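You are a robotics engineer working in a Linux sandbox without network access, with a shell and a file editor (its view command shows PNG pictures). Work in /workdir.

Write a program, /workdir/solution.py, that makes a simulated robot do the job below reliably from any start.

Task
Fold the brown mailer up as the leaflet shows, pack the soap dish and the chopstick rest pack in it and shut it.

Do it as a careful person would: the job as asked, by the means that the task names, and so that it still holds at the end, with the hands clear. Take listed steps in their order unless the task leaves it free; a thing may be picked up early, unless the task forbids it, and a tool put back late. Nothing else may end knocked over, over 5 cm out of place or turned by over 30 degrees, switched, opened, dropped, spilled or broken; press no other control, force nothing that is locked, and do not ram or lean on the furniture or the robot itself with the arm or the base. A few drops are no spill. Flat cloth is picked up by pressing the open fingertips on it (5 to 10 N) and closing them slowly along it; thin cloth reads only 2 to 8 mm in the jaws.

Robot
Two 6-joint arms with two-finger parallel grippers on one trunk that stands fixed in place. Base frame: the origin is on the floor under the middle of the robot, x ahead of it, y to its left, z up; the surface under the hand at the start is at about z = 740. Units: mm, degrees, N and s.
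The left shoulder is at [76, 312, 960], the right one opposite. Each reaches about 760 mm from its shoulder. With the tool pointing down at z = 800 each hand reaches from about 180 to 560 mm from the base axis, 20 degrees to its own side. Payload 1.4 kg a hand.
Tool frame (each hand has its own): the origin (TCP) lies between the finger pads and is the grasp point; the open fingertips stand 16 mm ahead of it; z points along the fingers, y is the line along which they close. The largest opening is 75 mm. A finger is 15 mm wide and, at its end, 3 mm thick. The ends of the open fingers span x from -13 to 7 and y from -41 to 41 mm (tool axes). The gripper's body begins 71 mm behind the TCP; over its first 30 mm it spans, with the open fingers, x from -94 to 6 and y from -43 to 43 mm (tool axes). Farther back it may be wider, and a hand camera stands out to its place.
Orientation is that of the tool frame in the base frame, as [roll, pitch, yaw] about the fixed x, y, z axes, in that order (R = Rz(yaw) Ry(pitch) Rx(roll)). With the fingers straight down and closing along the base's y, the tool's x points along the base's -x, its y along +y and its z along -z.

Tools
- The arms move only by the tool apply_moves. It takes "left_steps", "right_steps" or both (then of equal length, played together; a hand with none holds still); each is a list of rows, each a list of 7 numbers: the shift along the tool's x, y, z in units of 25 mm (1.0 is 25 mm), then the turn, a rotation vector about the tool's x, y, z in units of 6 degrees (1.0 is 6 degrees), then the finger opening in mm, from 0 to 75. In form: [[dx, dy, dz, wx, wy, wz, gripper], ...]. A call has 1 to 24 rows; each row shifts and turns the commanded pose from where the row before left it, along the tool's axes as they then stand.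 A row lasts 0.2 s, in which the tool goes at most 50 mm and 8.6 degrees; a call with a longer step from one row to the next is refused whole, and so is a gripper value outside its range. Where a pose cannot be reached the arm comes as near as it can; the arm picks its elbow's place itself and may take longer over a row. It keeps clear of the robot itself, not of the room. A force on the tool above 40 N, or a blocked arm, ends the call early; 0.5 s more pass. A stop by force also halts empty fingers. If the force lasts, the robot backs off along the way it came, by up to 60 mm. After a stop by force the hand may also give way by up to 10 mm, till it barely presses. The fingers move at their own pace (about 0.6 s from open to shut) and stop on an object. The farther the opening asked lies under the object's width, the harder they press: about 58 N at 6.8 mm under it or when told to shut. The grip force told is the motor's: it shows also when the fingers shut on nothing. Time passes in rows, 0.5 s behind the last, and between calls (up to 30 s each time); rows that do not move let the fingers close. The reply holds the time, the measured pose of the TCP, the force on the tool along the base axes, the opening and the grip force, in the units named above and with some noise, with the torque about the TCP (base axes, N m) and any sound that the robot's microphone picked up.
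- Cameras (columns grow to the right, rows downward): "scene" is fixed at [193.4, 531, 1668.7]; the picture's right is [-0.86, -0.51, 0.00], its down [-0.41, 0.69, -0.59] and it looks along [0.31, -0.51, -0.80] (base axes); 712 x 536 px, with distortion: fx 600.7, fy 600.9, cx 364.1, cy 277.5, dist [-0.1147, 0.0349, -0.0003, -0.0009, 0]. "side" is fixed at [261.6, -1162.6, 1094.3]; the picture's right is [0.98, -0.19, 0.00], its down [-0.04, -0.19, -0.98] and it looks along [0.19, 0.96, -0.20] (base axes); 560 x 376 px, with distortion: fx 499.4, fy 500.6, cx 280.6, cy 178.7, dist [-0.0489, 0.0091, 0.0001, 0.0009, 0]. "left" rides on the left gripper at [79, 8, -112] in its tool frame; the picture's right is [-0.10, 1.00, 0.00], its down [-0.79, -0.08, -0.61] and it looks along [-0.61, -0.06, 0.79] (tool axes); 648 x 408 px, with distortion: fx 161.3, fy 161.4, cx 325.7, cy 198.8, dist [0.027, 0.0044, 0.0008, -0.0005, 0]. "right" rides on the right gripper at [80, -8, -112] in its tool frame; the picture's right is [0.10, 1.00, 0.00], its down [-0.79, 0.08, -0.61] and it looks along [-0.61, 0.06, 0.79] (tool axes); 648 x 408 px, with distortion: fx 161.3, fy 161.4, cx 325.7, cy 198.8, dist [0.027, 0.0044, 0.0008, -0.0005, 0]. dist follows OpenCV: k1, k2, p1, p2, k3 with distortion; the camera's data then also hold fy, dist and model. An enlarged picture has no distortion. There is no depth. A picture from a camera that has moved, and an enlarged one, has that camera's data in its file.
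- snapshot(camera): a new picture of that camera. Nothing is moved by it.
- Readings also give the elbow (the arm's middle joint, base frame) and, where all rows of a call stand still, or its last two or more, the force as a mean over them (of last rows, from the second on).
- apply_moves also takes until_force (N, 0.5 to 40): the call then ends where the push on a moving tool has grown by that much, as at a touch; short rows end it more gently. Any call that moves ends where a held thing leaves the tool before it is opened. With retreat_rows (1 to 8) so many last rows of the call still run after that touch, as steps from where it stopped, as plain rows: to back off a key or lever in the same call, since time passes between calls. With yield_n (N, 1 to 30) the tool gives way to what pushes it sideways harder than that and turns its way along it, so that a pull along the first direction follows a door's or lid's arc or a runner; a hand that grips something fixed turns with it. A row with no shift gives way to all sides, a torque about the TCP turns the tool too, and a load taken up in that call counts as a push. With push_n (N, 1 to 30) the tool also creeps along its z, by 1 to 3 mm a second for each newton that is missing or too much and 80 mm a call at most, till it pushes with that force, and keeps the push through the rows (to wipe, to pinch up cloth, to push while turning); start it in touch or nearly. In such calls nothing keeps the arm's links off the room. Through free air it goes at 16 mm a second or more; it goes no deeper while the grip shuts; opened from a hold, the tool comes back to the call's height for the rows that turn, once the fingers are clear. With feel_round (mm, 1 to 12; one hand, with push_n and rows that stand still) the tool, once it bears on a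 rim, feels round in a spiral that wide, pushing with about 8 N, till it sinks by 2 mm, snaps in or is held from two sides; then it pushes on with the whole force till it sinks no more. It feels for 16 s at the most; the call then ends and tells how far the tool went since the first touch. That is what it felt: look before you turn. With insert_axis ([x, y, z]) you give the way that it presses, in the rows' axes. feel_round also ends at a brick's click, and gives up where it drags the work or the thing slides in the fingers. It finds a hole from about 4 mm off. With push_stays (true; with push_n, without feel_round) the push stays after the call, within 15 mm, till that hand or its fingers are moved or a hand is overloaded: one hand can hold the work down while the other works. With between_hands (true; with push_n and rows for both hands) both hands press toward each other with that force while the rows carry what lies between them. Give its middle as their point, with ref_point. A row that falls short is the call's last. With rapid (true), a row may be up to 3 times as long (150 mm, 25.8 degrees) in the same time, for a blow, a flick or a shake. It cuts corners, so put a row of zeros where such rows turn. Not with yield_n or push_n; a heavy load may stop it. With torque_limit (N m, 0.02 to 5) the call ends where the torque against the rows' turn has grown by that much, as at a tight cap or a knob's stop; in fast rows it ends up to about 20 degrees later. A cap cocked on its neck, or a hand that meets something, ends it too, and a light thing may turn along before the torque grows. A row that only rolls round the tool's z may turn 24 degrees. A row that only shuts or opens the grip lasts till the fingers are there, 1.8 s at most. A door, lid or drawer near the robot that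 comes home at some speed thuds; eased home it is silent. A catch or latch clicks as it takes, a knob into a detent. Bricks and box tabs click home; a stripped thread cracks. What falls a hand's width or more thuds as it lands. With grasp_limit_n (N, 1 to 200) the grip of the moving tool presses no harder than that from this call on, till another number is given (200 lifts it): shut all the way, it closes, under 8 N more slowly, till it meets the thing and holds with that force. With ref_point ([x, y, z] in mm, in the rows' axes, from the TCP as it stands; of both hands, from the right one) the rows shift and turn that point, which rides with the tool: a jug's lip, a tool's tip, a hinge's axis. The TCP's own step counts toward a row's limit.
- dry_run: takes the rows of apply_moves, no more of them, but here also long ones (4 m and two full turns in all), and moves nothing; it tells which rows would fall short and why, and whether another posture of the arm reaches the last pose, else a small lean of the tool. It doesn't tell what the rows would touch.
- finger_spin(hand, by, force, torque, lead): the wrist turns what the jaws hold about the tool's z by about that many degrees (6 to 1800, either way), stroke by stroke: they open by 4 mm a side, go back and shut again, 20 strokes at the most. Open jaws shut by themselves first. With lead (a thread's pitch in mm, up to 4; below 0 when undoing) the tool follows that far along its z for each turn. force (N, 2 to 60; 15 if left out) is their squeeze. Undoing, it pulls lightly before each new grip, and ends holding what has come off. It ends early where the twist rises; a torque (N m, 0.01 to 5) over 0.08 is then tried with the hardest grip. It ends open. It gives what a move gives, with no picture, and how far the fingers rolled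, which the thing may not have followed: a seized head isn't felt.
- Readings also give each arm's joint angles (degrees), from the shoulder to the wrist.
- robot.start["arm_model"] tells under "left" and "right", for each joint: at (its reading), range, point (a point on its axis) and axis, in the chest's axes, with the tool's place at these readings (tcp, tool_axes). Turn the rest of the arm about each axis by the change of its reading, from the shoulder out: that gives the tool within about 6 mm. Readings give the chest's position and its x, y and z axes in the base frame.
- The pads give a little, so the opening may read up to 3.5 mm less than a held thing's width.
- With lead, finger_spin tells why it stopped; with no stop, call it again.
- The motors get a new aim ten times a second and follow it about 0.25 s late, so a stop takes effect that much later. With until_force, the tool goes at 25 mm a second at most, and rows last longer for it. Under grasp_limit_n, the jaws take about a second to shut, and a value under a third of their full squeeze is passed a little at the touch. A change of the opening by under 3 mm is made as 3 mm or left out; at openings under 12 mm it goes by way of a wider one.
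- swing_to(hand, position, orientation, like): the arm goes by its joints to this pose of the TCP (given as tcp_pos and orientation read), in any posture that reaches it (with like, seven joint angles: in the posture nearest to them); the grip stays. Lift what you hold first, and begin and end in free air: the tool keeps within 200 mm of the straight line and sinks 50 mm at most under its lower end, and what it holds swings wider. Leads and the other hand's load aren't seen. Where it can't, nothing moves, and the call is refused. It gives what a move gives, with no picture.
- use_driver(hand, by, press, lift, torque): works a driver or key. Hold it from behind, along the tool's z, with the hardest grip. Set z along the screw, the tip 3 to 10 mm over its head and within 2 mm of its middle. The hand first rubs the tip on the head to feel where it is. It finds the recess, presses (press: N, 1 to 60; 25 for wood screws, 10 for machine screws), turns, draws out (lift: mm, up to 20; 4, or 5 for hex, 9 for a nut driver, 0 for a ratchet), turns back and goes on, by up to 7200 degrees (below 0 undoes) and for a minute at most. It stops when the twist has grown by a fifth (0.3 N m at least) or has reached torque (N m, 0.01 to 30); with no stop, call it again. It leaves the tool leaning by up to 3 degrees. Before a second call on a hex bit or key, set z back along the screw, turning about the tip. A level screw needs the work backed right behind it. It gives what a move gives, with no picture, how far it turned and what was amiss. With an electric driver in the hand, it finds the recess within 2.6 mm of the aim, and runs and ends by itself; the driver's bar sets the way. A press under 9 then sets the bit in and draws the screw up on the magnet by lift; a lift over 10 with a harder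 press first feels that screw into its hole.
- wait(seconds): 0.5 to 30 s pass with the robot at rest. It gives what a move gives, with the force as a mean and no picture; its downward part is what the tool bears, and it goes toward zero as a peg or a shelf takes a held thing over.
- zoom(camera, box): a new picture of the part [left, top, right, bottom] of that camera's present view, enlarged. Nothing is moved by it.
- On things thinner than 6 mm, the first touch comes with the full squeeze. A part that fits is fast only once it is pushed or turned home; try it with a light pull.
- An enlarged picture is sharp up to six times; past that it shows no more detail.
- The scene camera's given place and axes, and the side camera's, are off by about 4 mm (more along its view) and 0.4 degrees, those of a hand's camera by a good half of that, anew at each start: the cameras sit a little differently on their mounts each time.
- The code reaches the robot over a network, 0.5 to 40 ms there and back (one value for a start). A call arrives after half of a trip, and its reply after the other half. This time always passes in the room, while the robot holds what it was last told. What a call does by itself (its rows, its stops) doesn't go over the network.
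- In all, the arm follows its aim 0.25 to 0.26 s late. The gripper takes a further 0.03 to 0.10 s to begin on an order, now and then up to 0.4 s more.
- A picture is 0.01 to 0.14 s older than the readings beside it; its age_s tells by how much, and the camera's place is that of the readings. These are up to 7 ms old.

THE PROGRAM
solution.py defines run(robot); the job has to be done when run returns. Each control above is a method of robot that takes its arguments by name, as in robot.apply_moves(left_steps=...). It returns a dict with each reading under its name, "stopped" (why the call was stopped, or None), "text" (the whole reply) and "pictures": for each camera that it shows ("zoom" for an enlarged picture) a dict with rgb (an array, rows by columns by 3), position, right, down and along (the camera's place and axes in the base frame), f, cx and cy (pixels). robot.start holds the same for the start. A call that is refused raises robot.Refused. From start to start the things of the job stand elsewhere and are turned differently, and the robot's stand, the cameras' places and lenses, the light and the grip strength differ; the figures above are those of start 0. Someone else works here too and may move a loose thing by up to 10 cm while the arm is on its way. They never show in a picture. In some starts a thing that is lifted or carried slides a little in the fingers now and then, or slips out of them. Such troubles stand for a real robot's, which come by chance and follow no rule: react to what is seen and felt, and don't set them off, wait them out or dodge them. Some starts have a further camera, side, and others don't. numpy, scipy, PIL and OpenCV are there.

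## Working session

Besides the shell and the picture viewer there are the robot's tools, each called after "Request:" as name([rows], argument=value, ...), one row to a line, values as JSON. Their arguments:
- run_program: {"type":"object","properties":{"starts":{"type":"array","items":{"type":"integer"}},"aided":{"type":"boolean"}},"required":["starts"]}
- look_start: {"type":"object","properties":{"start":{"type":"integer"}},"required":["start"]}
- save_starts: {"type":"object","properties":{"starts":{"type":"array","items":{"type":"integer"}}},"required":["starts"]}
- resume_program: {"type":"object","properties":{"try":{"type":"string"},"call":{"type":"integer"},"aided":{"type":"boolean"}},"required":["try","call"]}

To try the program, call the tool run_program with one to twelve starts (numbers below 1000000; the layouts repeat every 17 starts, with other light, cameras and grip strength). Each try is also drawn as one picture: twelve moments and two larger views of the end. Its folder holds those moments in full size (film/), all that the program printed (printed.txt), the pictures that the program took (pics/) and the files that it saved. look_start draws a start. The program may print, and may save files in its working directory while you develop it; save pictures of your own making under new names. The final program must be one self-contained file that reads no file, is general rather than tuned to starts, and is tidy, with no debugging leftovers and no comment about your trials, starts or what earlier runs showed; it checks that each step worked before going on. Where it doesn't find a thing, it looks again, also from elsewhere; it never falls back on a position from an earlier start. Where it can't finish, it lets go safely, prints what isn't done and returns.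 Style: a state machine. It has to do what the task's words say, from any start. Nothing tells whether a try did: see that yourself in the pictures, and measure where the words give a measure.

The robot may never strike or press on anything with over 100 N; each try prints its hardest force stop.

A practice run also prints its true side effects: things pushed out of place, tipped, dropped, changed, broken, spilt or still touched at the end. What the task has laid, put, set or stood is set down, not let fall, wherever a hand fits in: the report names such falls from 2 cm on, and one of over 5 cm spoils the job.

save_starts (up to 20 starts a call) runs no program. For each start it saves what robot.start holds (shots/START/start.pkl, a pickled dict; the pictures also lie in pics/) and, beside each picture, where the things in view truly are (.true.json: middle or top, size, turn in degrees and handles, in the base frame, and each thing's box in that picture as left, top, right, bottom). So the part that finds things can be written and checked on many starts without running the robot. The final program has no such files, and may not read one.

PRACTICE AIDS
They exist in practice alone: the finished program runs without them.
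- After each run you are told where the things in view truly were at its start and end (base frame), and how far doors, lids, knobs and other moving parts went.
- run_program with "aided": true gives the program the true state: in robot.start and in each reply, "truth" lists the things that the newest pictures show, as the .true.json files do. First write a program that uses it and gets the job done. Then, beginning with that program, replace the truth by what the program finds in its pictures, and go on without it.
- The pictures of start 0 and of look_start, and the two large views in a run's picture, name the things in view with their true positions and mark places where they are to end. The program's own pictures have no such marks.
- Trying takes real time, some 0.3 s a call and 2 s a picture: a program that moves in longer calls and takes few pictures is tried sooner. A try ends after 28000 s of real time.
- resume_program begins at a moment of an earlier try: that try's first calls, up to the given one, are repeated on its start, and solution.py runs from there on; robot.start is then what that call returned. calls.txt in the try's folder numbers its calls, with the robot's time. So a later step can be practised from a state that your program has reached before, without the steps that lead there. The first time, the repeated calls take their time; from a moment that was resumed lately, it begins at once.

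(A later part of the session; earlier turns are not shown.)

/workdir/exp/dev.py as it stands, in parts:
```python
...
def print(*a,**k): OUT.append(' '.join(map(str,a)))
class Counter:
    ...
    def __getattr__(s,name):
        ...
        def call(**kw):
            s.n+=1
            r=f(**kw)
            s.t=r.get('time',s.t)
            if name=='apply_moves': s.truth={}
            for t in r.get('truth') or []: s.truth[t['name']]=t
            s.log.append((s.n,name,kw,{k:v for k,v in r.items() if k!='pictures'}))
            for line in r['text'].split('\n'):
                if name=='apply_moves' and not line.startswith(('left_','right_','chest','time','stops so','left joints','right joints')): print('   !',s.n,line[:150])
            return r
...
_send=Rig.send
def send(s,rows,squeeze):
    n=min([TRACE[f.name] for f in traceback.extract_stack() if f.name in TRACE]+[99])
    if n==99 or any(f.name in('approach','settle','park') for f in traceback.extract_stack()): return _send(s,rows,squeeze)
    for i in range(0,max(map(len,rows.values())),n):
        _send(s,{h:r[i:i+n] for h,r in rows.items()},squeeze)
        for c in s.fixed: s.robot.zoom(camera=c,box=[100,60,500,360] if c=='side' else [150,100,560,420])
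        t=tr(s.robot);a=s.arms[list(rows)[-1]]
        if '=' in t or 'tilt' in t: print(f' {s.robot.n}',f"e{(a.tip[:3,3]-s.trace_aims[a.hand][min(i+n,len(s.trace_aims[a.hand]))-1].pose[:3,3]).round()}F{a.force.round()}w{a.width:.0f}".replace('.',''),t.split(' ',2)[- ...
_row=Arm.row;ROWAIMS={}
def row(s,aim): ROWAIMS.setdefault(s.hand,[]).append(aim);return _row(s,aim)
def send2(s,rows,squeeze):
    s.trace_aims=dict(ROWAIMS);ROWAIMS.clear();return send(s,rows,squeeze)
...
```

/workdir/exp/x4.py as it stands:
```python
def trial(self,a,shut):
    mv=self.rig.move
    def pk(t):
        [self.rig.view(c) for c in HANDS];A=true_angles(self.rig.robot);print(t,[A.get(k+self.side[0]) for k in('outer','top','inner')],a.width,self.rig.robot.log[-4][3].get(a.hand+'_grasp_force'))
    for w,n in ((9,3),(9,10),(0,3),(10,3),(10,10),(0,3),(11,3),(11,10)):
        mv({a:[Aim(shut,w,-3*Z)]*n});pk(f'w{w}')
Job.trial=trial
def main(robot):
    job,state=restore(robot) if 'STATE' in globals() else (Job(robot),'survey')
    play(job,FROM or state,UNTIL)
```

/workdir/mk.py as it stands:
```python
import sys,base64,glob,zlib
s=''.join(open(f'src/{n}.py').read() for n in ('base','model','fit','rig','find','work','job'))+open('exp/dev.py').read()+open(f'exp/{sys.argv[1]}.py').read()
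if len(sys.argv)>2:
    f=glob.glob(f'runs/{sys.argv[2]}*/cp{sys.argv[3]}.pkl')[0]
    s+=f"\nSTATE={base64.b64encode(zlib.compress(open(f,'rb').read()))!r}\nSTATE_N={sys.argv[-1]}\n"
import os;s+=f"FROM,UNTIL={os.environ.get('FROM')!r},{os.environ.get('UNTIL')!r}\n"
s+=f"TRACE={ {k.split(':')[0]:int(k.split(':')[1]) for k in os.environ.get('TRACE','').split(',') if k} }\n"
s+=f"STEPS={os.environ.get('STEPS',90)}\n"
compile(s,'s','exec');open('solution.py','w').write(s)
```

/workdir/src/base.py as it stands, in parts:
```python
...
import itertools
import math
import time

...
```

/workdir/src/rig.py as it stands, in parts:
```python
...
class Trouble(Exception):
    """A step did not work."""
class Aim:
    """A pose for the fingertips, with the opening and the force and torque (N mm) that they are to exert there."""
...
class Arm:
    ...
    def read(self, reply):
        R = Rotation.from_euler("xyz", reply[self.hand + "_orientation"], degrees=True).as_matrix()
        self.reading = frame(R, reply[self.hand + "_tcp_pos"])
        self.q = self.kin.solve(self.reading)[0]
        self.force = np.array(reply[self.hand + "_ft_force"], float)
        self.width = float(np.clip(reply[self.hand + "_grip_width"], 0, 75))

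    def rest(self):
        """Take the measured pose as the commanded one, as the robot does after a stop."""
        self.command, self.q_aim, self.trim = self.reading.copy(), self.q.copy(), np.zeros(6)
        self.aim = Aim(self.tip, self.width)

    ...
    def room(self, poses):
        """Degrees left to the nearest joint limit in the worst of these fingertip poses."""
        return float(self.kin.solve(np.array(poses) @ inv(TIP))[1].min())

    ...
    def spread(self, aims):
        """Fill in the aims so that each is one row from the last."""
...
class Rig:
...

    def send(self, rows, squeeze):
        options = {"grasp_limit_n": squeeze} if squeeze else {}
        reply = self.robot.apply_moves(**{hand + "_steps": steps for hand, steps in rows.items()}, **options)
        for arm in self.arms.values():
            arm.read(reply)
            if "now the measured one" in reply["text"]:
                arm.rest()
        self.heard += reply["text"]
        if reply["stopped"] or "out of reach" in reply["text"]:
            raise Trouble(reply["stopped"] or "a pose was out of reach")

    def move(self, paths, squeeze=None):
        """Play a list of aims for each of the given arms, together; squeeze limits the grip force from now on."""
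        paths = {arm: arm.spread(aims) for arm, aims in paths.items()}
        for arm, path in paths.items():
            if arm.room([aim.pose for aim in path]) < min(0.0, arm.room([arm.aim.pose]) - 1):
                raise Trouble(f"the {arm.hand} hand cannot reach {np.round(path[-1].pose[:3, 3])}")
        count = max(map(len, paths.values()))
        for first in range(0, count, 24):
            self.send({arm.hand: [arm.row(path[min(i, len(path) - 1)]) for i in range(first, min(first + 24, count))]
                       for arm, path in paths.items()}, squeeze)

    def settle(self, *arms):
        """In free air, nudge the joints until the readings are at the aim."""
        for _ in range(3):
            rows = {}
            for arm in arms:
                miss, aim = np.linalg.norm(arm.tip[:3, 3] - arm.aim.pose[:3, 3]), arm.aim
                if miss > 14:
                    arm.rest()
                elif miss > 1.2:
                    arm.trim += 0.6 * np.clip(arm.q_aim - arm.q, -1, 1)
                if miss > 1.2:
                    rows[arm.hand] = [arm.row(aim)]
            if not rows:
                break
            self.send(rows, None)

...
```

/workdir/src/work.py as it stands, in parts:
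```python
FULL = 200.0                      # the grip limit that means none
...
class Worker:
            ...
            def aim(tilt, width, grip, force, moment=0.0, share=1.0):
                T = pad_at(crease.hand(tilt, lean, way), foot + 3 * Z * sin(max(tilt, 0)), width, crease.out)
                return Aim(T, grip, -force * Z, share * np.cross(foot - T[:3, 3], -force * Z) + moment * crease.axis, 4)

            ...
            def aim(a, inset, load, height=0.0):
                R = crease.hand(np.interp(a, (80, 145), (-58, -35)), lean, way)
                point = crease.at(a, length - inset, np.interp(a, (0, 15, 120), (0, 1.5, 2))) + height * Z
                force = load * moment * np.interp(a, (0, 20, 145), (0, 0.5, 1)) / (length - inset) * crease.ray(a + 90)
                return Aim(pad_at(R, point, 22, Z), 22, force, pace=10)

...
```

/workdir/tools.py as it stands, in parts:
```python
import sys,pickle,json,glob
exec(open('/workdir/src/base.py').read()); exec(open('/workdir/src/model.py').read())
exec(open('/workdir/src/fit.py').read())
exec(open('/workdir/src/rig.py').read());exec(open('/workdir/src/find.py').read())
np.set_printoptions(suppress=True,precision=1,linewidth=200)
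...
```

Request:
resume_program(try="048_start12", call=415, aided=true)

```text
start 12: the program ran to its end; ended at 429 s after 20 calls; force stops 0; side effects: post box right side is still touched; post box right inner is still touched; picture: runs/051_start12/film.png
truly, at the start (base frame, mm): brown mailer middle [384.0, -7.0, 741.0], turned -128.0 degrees; soap dish middle [530.0, 313.0, 749.0], turned 112.0 degrees; brown mailer inside top [387.0, -9.0, 743.0], turned -128.0 degrees; chopstick rest pack middle [433.0, -319.0, 748.0], turned 134.0 degrees; brown mailer right back ear middle [379.0, -155.0, 741.0], turned to 0.0 degrees (shut 90.0, open 0.0); brown mailer right outer wall middle [306.0, -109.0, 741.0], turned to -0.0 degrees (shut 90.0, open 0.0); brown mailer right wall top middle [285.0, -135.0, 741.0], turned to 0.0 degrees (shut 90.0, open 0.0); brown mailer right inner wall middle [265.0, -161.0, 741.0], turned to 0.0 degrees (shut 90.0, open 0.0); brown mailer right lid wing middle [456.0, -200.0, 741.0], turned to 0.0 degrees (shut 90.0, open 0.0); brown mailer back wall middle [453.0, -60.0, 741.0], turned to -0.0 degrees (shut 90.0, open 0.0); brown mailer right front ear middle [242.0, -50.0, 741.0], turned to -0.0 degrees (shut 90.0, open 0.0); brown mailer lid middle [521.0, -113.0, 741.0], turned to -0.0 degrees (shut 90.0, open 0.0); brown mailer front wall middle [315.0, 46.0, 741.0], turned to 0.0 degrees (shut 90.0, open 0.0); brown mailer tuck flap middle [587.0, -163.0, 741.0], turned to -0.0 degrees (shut 90.0, open 0.0); brown mailer left back ear middle [526.0, 36.0, 741.0], turned to 0.0 degrees (shut 90.0, open 0.0); brown mailer left lid wing middle [589.0, -27.0, 741.0], turned to 0.0 degrees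 (shut 90.0, open 0.0)
truly, at the end (base frame, mm): brown mailer middle [417.0, -4.0, 741.0], turned -92.0 degrees; soap dish middle [381.0, 459.0, 749.0], turned 180.0 degrees; chopstick rest pack middle [380.0, -464.0, 748.0], turned 180.0 degrees; brown mailer right outer wall middle [413.0, -102.0, 772.0], turned to 89.9 degrees (shut 90.0, open 0.0); brown mailer right inner wall middle [414.0, -95.0, 774.0], turned to 109.1 degrees (shut 90.0, open 0.0); brown mailer right front ear middle [381.0, -98.0, 770.0], turned to 89.6 degrees (shut 90.0, open 0.0); brown mailer right wall top middle [413.0, -99.0, 803.0], turned to 69.5 degrees (shut 90.0, open 0.0); brown mailer front wall middle [360.0, -2.0, 771.0], turned to 89.8 degrees (shut 90.0, open 0.0); brown mailer back wall middle [474.0, -6.0, 772.0], turned to 90.8 degrees (shut 90.0, open 0.0); brown mailer left outer wall middle [423.0, 124.0, 742.0], turned to 0.1 degrees (shut 90.0, open 0.0); brown mailer left front ear middle [357.0, 118.0, 770.0], turned to -17.6 degrees (shut 90.0, open 0.0); brown mailer left back ear middle [493.0, 110.0, 770.0], turned to -31.6 degrees (shut 90.0, open 0.0); brown mailer left wall top middle [424.0, 158.0, 742.0], turned to 0.0 degrees (shut 90.0, open 0.0); brown mailer right lid wing middle [488.0, -116.0, 855.0], turned to -1.4 degrees (shut 90.0, open 0.0); brown mailer lid middle [492.0, -7.0, 854.0], turned to -19.8 degrees (shut 90.0, open 0.0); brown mailer left lid wing middle [497.0, 102.0, 855.0], turned to -1.3 degrees (shut 90.0, open 0.0)
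truly, parts that move: brown mailer right back ear turns from 90 (shut) to 0 (open) degrees: 0 at the start, 0 to 98.7 on the way, 89.6 at the end; brown mailer right outer wall turns from 90 (shut) to 0 (open) degrees: -0 at the start, -0 to 90.3 on the way, 89.9 at the end; brown mailer right wall top turns from 90 (shut) to 0 (open) degrees: 0 at the start, 0 to 98.6 on the way, 69.5 at the end; brown mailer right inner wall turns from 90 (shut) to 0 (open) degrees: 0 at the start, 0 to 111.3 on the way, 109.1 at the end; brown mailer right lid wing turns from 90 (shut) to 0 (open) degrees: 0 at the start, -1.4 to 0 on the way, -1.4 at the end; brown mailer back wall turns from 90 (shut) to 0 (open) degrees: -0 at the start, -0 to 91 on the way, 90.8 at the end; brown mailer right front ear turns from 90 (shut) to 0 (open) degrees: -0 at the start, -0 to 97.1 on the way, 89.6 at the end; brown mailer lid turns from 90 (shut) to 0 (open) degrees: -0 at the start, -19.8 to -0 on the way, -19.8 at the end
real 30 EXC Trouble('stopped in row 1 (right hand): the held thing left the tool; the commanded pose is now
```

```bash
cd /workdir && ./p
```

```text
runs/051_start12
== roll_side cp415 t0
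[428] wide r e[-0.9 1.8 -1. ] F[-1. -1. 1.] w38 box 417,-4,-92 beR=94 feR=93 innerR=52 outerR=90 topR=98
[431] sq r e[-0.4 -0.1 -0.6] F[-1. -1. 1.] w9 box 417,-3,-92 beR=90 feR=90 innerR=111 topR=69
w9 [89.9, 69.3, 109.5] 12.9 None
 ! 435 stopped in row 1 (right hand): the held thing left the tool; the commanded pose is now the measured one
EXC Trouble('stopped in row 1 (right hand): the held thing left the tool; the commanded pose is now the measured one') [('play', 1540), ('roll_side', 1443), ('hold_and_push', 1171), ('squeeze', 1439), ('trial', 1566), ('move', 719), ('send2', 1559), ('send', 1550), ('send', 709)]
```

```bash
cd /workdir && python3 - <<'EOF'
s=open('src/rig.py').read()
a=s.index('    def send(self');b=s.index('    def settle(self')
s=s[:a]+'''    def send(self, rows, squeeze):
        """Play rows; tells how many were played, which is fewer where the jaws lost touch with what they held."""
        options = {"grasp_limit_n": squeeze} if squeeze else {}
        reply = self.robot.apply_moves(**{hand + "_steps": steps for hand, steps in rows.items()}, **options)
        for arm in self.arms.values():
            arm.read(reply)
            if "now the measured one" in reply["text"]:
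                arm.rest()
        self.heard += reply["text"]
        let_go = re.search(r"row (\\d+).*left the tool", reply["stopped"] or "")
        if let_go:
            return int(let_go[1])
        if reply["stopped"] or "out of reach" in reply["text"]:
            raise Trouble(reply["stopped"] or "a pose was out of reach")
        return max(map(len, rows.values()))

    def move(self, paths, squeeze=None):
        """Play a list of aims for each of the given arms, together; squeeze limits the grip force from now on."""
        paths = {arm: arm.spread(aims) for arm, aims in paths.items()}
        for arm, path in paths.items():
            if arm.room([aim.pose for aim in path]) < min(0.0, arm.room([arm.aim.pose]) - 1):
                raise Trouble(f"the {arm.hand} hand cannot reach {np.round(path[-1].pose[:3, 3])}")
        standing = {arm: [arm.aim] for arm in self.arms.values()}
        done, count = 0, max(map(len, paths.values()))
        while done < count:
            rows = range(done, min(done + 24, count))
            done += self.send({arm.hand: [arm.row(path[min(i, len(path) - 1)]) for i in rows] for arm, path in paths.items()}, squeeze)
            if done < rows.stop:
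                paths = {**standing, **paths}

'''+s[b:]
open('src/rig.py','w').write(s)
s=open('src/base.py').read().replace('import math','import math\nimport re');open('src/base.py','w').write(s)
s=open('exp/dev.py').read()
s=s.replace("        _send(s,{h:r[i:i+n] for h,r in rows.items()},squeeze)\n","        k=_send(s,{h:r[i:i+n] for h,r in rows.items()},squeeze)\n")
s=s.replace("t.split(' ',2)[-1])\n","t.split(' ',2)[-1])\n        if k<n: break\n    return i+k\n")
s=s.replace("print('   !',s.n,line[:150])","print('   !',s.n,line.replace('; the commanded pose is now the measured one','').replace(' (the readings are from after the stop)','')[:130])")
open('exp/dev.py','w').write(s)
s=open('exp/x4.py').read()
a=s.index('    for w,n in');b=s.index('Job.trial')
s=s[:a]+'''    for w,n,g in ((9,10,FULL),(9,10,FULL),(14,3,FULL),(0,15,7),(0,10,7),(14,3,FULL),(0,15,12),(14,3,FULL),(8,10,FULL)):
        mv({a:[Aim(shut,w,-3*Z)]*n},g);pk(f'w{w}g{g}')
    mv({a:[Aim(shut,14)]},FULL)
'''+s[b:]
s=s.replace('log[-4]','log[-3]')
open('exp/x4.py','w').write(s)
EOF
STEPS=2 UNTIL=square_walls TRACE=seat_side:4 python3 mk.py x4 048 415
```

```text
(no output)
```

Request:
resume_program(try="048_start12", call=415, aided=true)

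```text
start 12: the program ran to its end; ended at 474 s after 84 calls; force stops 0; side effects: none; picture: runs/052_start12/film.png
truly, at the start (base frame, mm): brown mailer middle [384.0, -7.0, 741.0], turned -128.0 degrees; soap dish middle [530.0, 313.0, 749.0], turned 112.0 degrees; brown mailer inside top [387.0, -9.0, 743.0], turned -128.0 degrees; chopstick rest pack middle [433.0, -319.0, 748.0], turned 134.0 degrees; brown mailer right back ear middle [379.0, -155.0, 741.0], turned to 0.0 degrees (shut 90.0, open 0.0); brown mailer right outer wall middle [306.0, -109.0, 741.0], turned to -0.0 degrees (shut 90.0, open 0.0); brown mailer right wall top middle [285.0, -135.0, 741.0], turned to 0.0 degrees (shut 90.0, open 0.0); brown mailer right inner wall middle [265.0, -161.0, 741.0], turned to 0.0 degrees (shut 90.0, open 0.0); brown mailer right lid wing middle [456.0, -200.0, 741.0], turned to 0.0 degrees (shut 90.0, open 0.0); brown mailer back wall middle [453.0, -60.0, 741.0], turned to -0.0 degrees (shut 90.0, open 0.0); brown mailer right front ear middle [242.0, -50.0, 741.0], turned to -0.0 degrees (shut 90.0, open 0.0); brown mailer lid middle [521.0, -113.0, 741.0], turned to -0.0 degrees (shut 90.0, open 0.0); brown mailer front wall middle [315.0, 46.0, 741.0], turned to 0.0 degrees (shut 90.0, open 0.0); brown mailer tuck flap middle [587.0, -163.0, 741.0], turned to -0.0 degrees (shut 90.0, open 0.0); brown mailer left back ear middle [526.0, 36.0, 741.0], turned to 0.0 degrees (shut 90.0, open 0.0); brown mailer left lid wing middle [589.0, -27.0, 741.0], turned to 0.0 degrees (shut 90.0, open 0.0)
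truly, at the end (base frame, mm): brown mailer middle [417.0, -5.0, 741.0], turned -93.0 degrees; soap dish middle [381.0, 459.0, 749.0], turned 180.0 degrees; brown mailer inside top [421.0, -5.0, 743.0], turned -93.0 degrees; chopstick rest pack middle [380.0, -464.0, 748.0], turned 180.0 degrees; brown mailer right wall top middle [412.0, -100.0, 801.0], turned to 91.8 degrees (shut 90.0, open 0.0); brown mailer right inner wall middle [412.0, -96.0, 772.0], turned to 87.5 degrees (shut 90.0, open 0.0); brown mailer right lid wing middle [487.0, -118.0, 855.0], turned to -1.4 degrees (shut 90.0, open 0.0); brown mailer right outer wall middle [412.0, -104.0, 772.0], turned to 89.6 degrees (shut 90.0, open 0.0); brown mailer right front ear middle [380.0, -98.0, 770.0], turned to 89.9 degrees (shut 90.0, open 0.0); brown mailer lid middle [492.0, -9.0, 854.0], turned to -19.8 degrees (shut 90.0, open 0.0); brown mailer front wall middle [359.0, -2.0, 771.0], turned to 89.8 degrees (shut 90.0, open 0.0); brown mailer back wall middle [474.0, -8.0, 772.0], turned to 90.8 degrees (shut 90.0, open 0.0); brown mailer tuck flap middle [509.0, -10.0, 934.0], turned to 20.7 degrees (shut 90.0, open 0.0); brown mailer left lid wing middle [498.0, 100.0, 855.0], turned to -1.3 degrees (shut 90.0, open 0.0); brown mailer left front ear middle [357.0, 117.0, 770.0], turned to -17.6 degrees (shut 90.0, open 0.0); brown mailer left back ear middle [493.0, 108.0, 770.0], turned to -31.6 degrees (shut 90.0, open 0.0)
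truly, parts that move: brown mailer right back ear turns from 90 (shut) to 0 (open) degrees: 0 at the start, 0 to 98.7 on the way, 90 at the end; brown mailer right outer wall turns from 90 (shut) to 0 (open) degrees: -0 at the start, -0 to 90.4 on the way, 89.6 at the end; brown mailer right wall top turns from 90 (shut) to 0 (open) degrees: 0 at the start, 0 to 98.7 on the way, 91.8 at the end; brown mailer right inner wall turns from 90 (shut) to 0 (open) degrees: 0 at the start, 0 to 110.9 on the way, 87.5 at the end; brown mailer right lid wing turns from 90 (shut) to 0 (open) degrees: 0 at the start, -1.4 to 0 on the way, -1.4 at the end; brown mailer back wall turns from 90 (shut) to 0 (open) degrees: -0 at the start, -0 to 91 on the way, 90.8 at the end; brown mailer right front ear turns from 90 (shut) to 0 (open) degrees: -0 at the start, -0 to 97.1 on the way, 89.9 at the end; brown mailer lid turns from 90 (shut) to 0 (open) degrees: -0 at the start, -19.8 to -0 on the way, -19.8 at the end
real 102  483 e[-5 -1 -5]F[ 1  1 22]w0 innerR=88 topR=93
```

```bash
cd /workdir && ./p
```

```text
runs/052_start12
== roll_side cp415 t0
[428] wide r e[-1. 1.8 -0.4] F[-1. -2. 2.] w38 box 417,-4,-92 beR=94 feR=93 innerR=52 outerR=90 topR=98
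[431] sq r e[0.4 -0.6 -0.5] F[2. 0. -0.] w9 box 417,-3,-92 beR=90 feR=90 innerR=111 topR=69
 ! 432 heard: click, click
w9g200.0 [89.7, 80.1, 100.2] 9.2 2.9
w9g200.0 [89.7, 80.1, 100.2] 9.2 3.0
w14g200.0 [89.6, 80.2, 99.0] 14.5 0.4
w0g7 [89.8, 80.7, 99.7] 8.9 21.2
w0g7 [89.8, 80.7, 99.7] 8.9 21.3
w14g200.0 [89.6, 80.7, 98.5] 13.9 0.0
w0g12 [89.9, 81.2, 99.2] 9.2 10.8
w14g200.0 [89.6, 81.1, 98.1] 14.2 0.2
w8g200.0 [89.8, 81.7, 98.7] 8.6 32.7
[465] q.80.76 box 417,-4,-92 innerR=98 topR=82 BAD beR:98/90 feR:100/90 outerR:96/90 kneeR:188/179
== seat_side cp465 t456
 483 e[-5 -1 -5]F[1 1 22]w0 innerR=88 topR=93
```

```bash
cd /workdir
cat src/find.py | sed -n 1,125p
```

```text
CELL = 4.0
MAP = np.stack(np.meshgrid(np.arange(-60, 1000, CELL), np.arange(-760, 760, CELL), indexing="ij"), -1)


def from_above(view, z):
    """The view laid on the level z, cell by cell of the map, and where it shows that level."""
    points = np.column_stack([MAP.reshape(-1, 2), np.full(MAP[..., 0].size, z)])
    px, ok = in_sight(view, points, 1)
    smooth = cv2.GaussianBlur(view.rgb.astype(np.float32), (0, 0), 0.8)
    return sample(smooth, px.reshape(MAP.shape)), ok.reshape(MAP.shape[:2])


def is_blue(rgb):
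    tint = chroma(rgb)
    return (tint[..., 1] < -0.2) & (tint.sum(-1) < -0.55)


def is_table(rgb):
    tint = chroma(rgb)
    return (tint[..., 0] < -0.1) & (tint[..., 1] > -0.05) & (rgb.mean(-1) > 20)


def is_card(rgb):
    tint = chroma(rgb)
    return (tint[..., 0] > 0.06) & (tint[..., 1] > 0.2) & (tint.sum(-1) > 0.38) & (rgb.mean(-1) > 35)


def is_pale(rgb):
    return (chroma(rgb)[..., 0] > -0.08) & (rgb.mean(-1) > 90)


ITEMS = {"soap dish": (vec(94, 54, 18), is_blue), "chopstick rest pack": (vec(85, 48, 17), is_pale)}


def best_place(votes, inside, size, yaws, allowed):
    """The pose on the table at which a shape covers the most votes and its surroundings the fewest."""
    cells = np.stack(np.meshgrid(*[np.arange(-size, size + 1, CELL)] * 2, indexing="ij"), -1)
    best = (-np.inf, None)
    for yaw in yaws:
        shape = inside(cells @ rot(Z, yaw)[:2, :2]).astype(np.float32)
        width = 2 * round(math.sqrt(shape.sum()) / 16 + 2) + 1
        pattern = 2 * shape - cv2.dilate(shape, cv2.getStructuringElement(cv2.MORPH_ELLIPSE, (width, width)))
        score = cv2.filter2D(votes, -1, pattern / np.abs(pattern).sum(), borderType=cv2.BORDER_CONSTANT)
        score[~allowed] = -np.inf
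        at = np.unravel_index(np.argmax(score), score.shape)
        if score[at] > best[0]:
            best = (score[at], frame(rot(Z, yaw), (*MAP[at], TABLE)))
    return best


def vote(views, z, is_thing):
    """For each cell of the map, from 1 where the views show the thing to -1 where they show the table."""
    votes, count = np.zeros((2, *MAP.shape[:2]), np.float32)
    for view in views:
        rgb, seen = from_above(view, z)
        seen &= np.linalg.norm(MAP - view.pose[:2, 3], axis=-1) < 2.2 * (view.pose[2, 3] - z)
        votes += seen * (is_thing(rgb).astype(np.float32) - is_table(rgb))
        count += seen
    return votes / np.maximum(count, 1)


def find_blank(views):
    """The flat blank's rough pose."""
    allowed = (MAP[..., 0] > 180) & (MAP[..., 0] < 700)
    votes = vote(views, TABLE + CARD, is_card)
    return Mailer(best_place(votes, lambda uv: panel_at(uv) >= 0, 320, range(-180, 180, 3), allowed)[1])


def relocate(view, mailer):
    """The rough pose of a partly folded mailer that has been moved, from its silhouette."""
    votes, before = vote([view], TABLE, is_card), from_above(view, TABLE)[1]
    cover(view, mailer.hulls(), 0)
    silhouette = (before & ~from_above(view, TABLE)[1]).astype(np.float32)
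    centre = mailer.pose[:2, 3]
    allowed = np.linalg.norm(MAP - centre, axis=-1) < 200
    place = best_place(votes, lambda d: sample(silhouette, ((d + centre - MAP[0, 0]) / CELL)[..., ::-1]) > 0.5,
                       400, range(-60, 61, 3), allowed)[1]
    return Mailer(place @ frame(rot(Z, mailer.yaw)), mailer.angles)


def find_margins(view, mailer):
    """Where the table begins, and where the free part of it ends at the leaflet (both along x)."""
    cover(view, mailer.hulls(), 4)
    rgb, seen = from_above(view, TABLE)
    x, y = MAP[..., 0], MAP[..., 1]
    table = ndimage.binary_opening(is_table(rgb) & seen, np.ones((3, 3))) & (np.abs(y) < 560) & (x > 160)
    edge = np.percentile(np.where(table, x, 999).min(0)[table.any(0)], 15)
    upright = ndimage.binary_opening(~is_table(rgb) & seen, np.ones((23, 23)))
    return edge, np.where(upright & (np.abs(y) < 330) & (x > edge + 300), x, 900).min()


def find_item(views, name, mailer, edge):
    """The pose of an item that lies on the table, or None."""
    size, is_item = ITEMS[name]
    for view in views:
        cover(view, mailer.hulls(), 2)
        view.thing = cv2.GaussianBlur((~is_table(cv2.GaussianBlur(view.rgb, (0, 0), 0.7))).astype(np.float32), (0, 0), 1.2)
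    allowed = (MAP[..., 0] > edge) & (MAP[..., 0] < 760) & (np.abs(MAP[..., 1]) < 660)
    score, rough = best_place(vote(views, TABLE + 0.7 * size[2], is_item),
                              lambda uv: np.all(np.abs(uv) < size[:2] / 2 + 2, -1), 72, range(0, 180, 6), allowed)
    if score < 0.45:
        return None
    corners = np.array([(a, b, c) for a in (-0.5, 0.5) for b in (-0.5, 0.5) for c in (0, 1)]) * size

    def placed(x):
        return rough @ frame(rot(Z, x[2]), (x[0], x[1], 0))

    def mismatch(x):
        total = 0.0
        for view in seeing:
            hull = cv2.convexHull(view.project(apply(placed(x), corners)).astype(np.float32))[:, 0]
            sides = np.roll(hull, -1, 0) - hull
            lengths = np.linalg.norm(sides, axis=1, keepdims=True) + 1e-6
            px = hull + np.linspace(0.15, 0.85, 12)[:, None, None] * sides
            out = 2 * sides[:, ::-1] * (1, -1) / lengths
            free = sample((~view.covered).astype(np.float32), px + out)
            total += np.sum((sample(view.thing, px + out) - sample(view.thing, px - out)) * free * lengths[:, 0])
        return total

    seeing = [view for view in views if in_sight(view, apply(rough, corners))[1].sum() >= 3]
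    simplex = np.vstack([np.zeros(3), 3 * np.eye(3)])
    return placed(optimize.minimize(mismatch, simplex[0], method="Nelder-Mead",
                                    options={"initial_simplex": simplex, "xatol": 0.1, "fatol": 0.5}).x)
```

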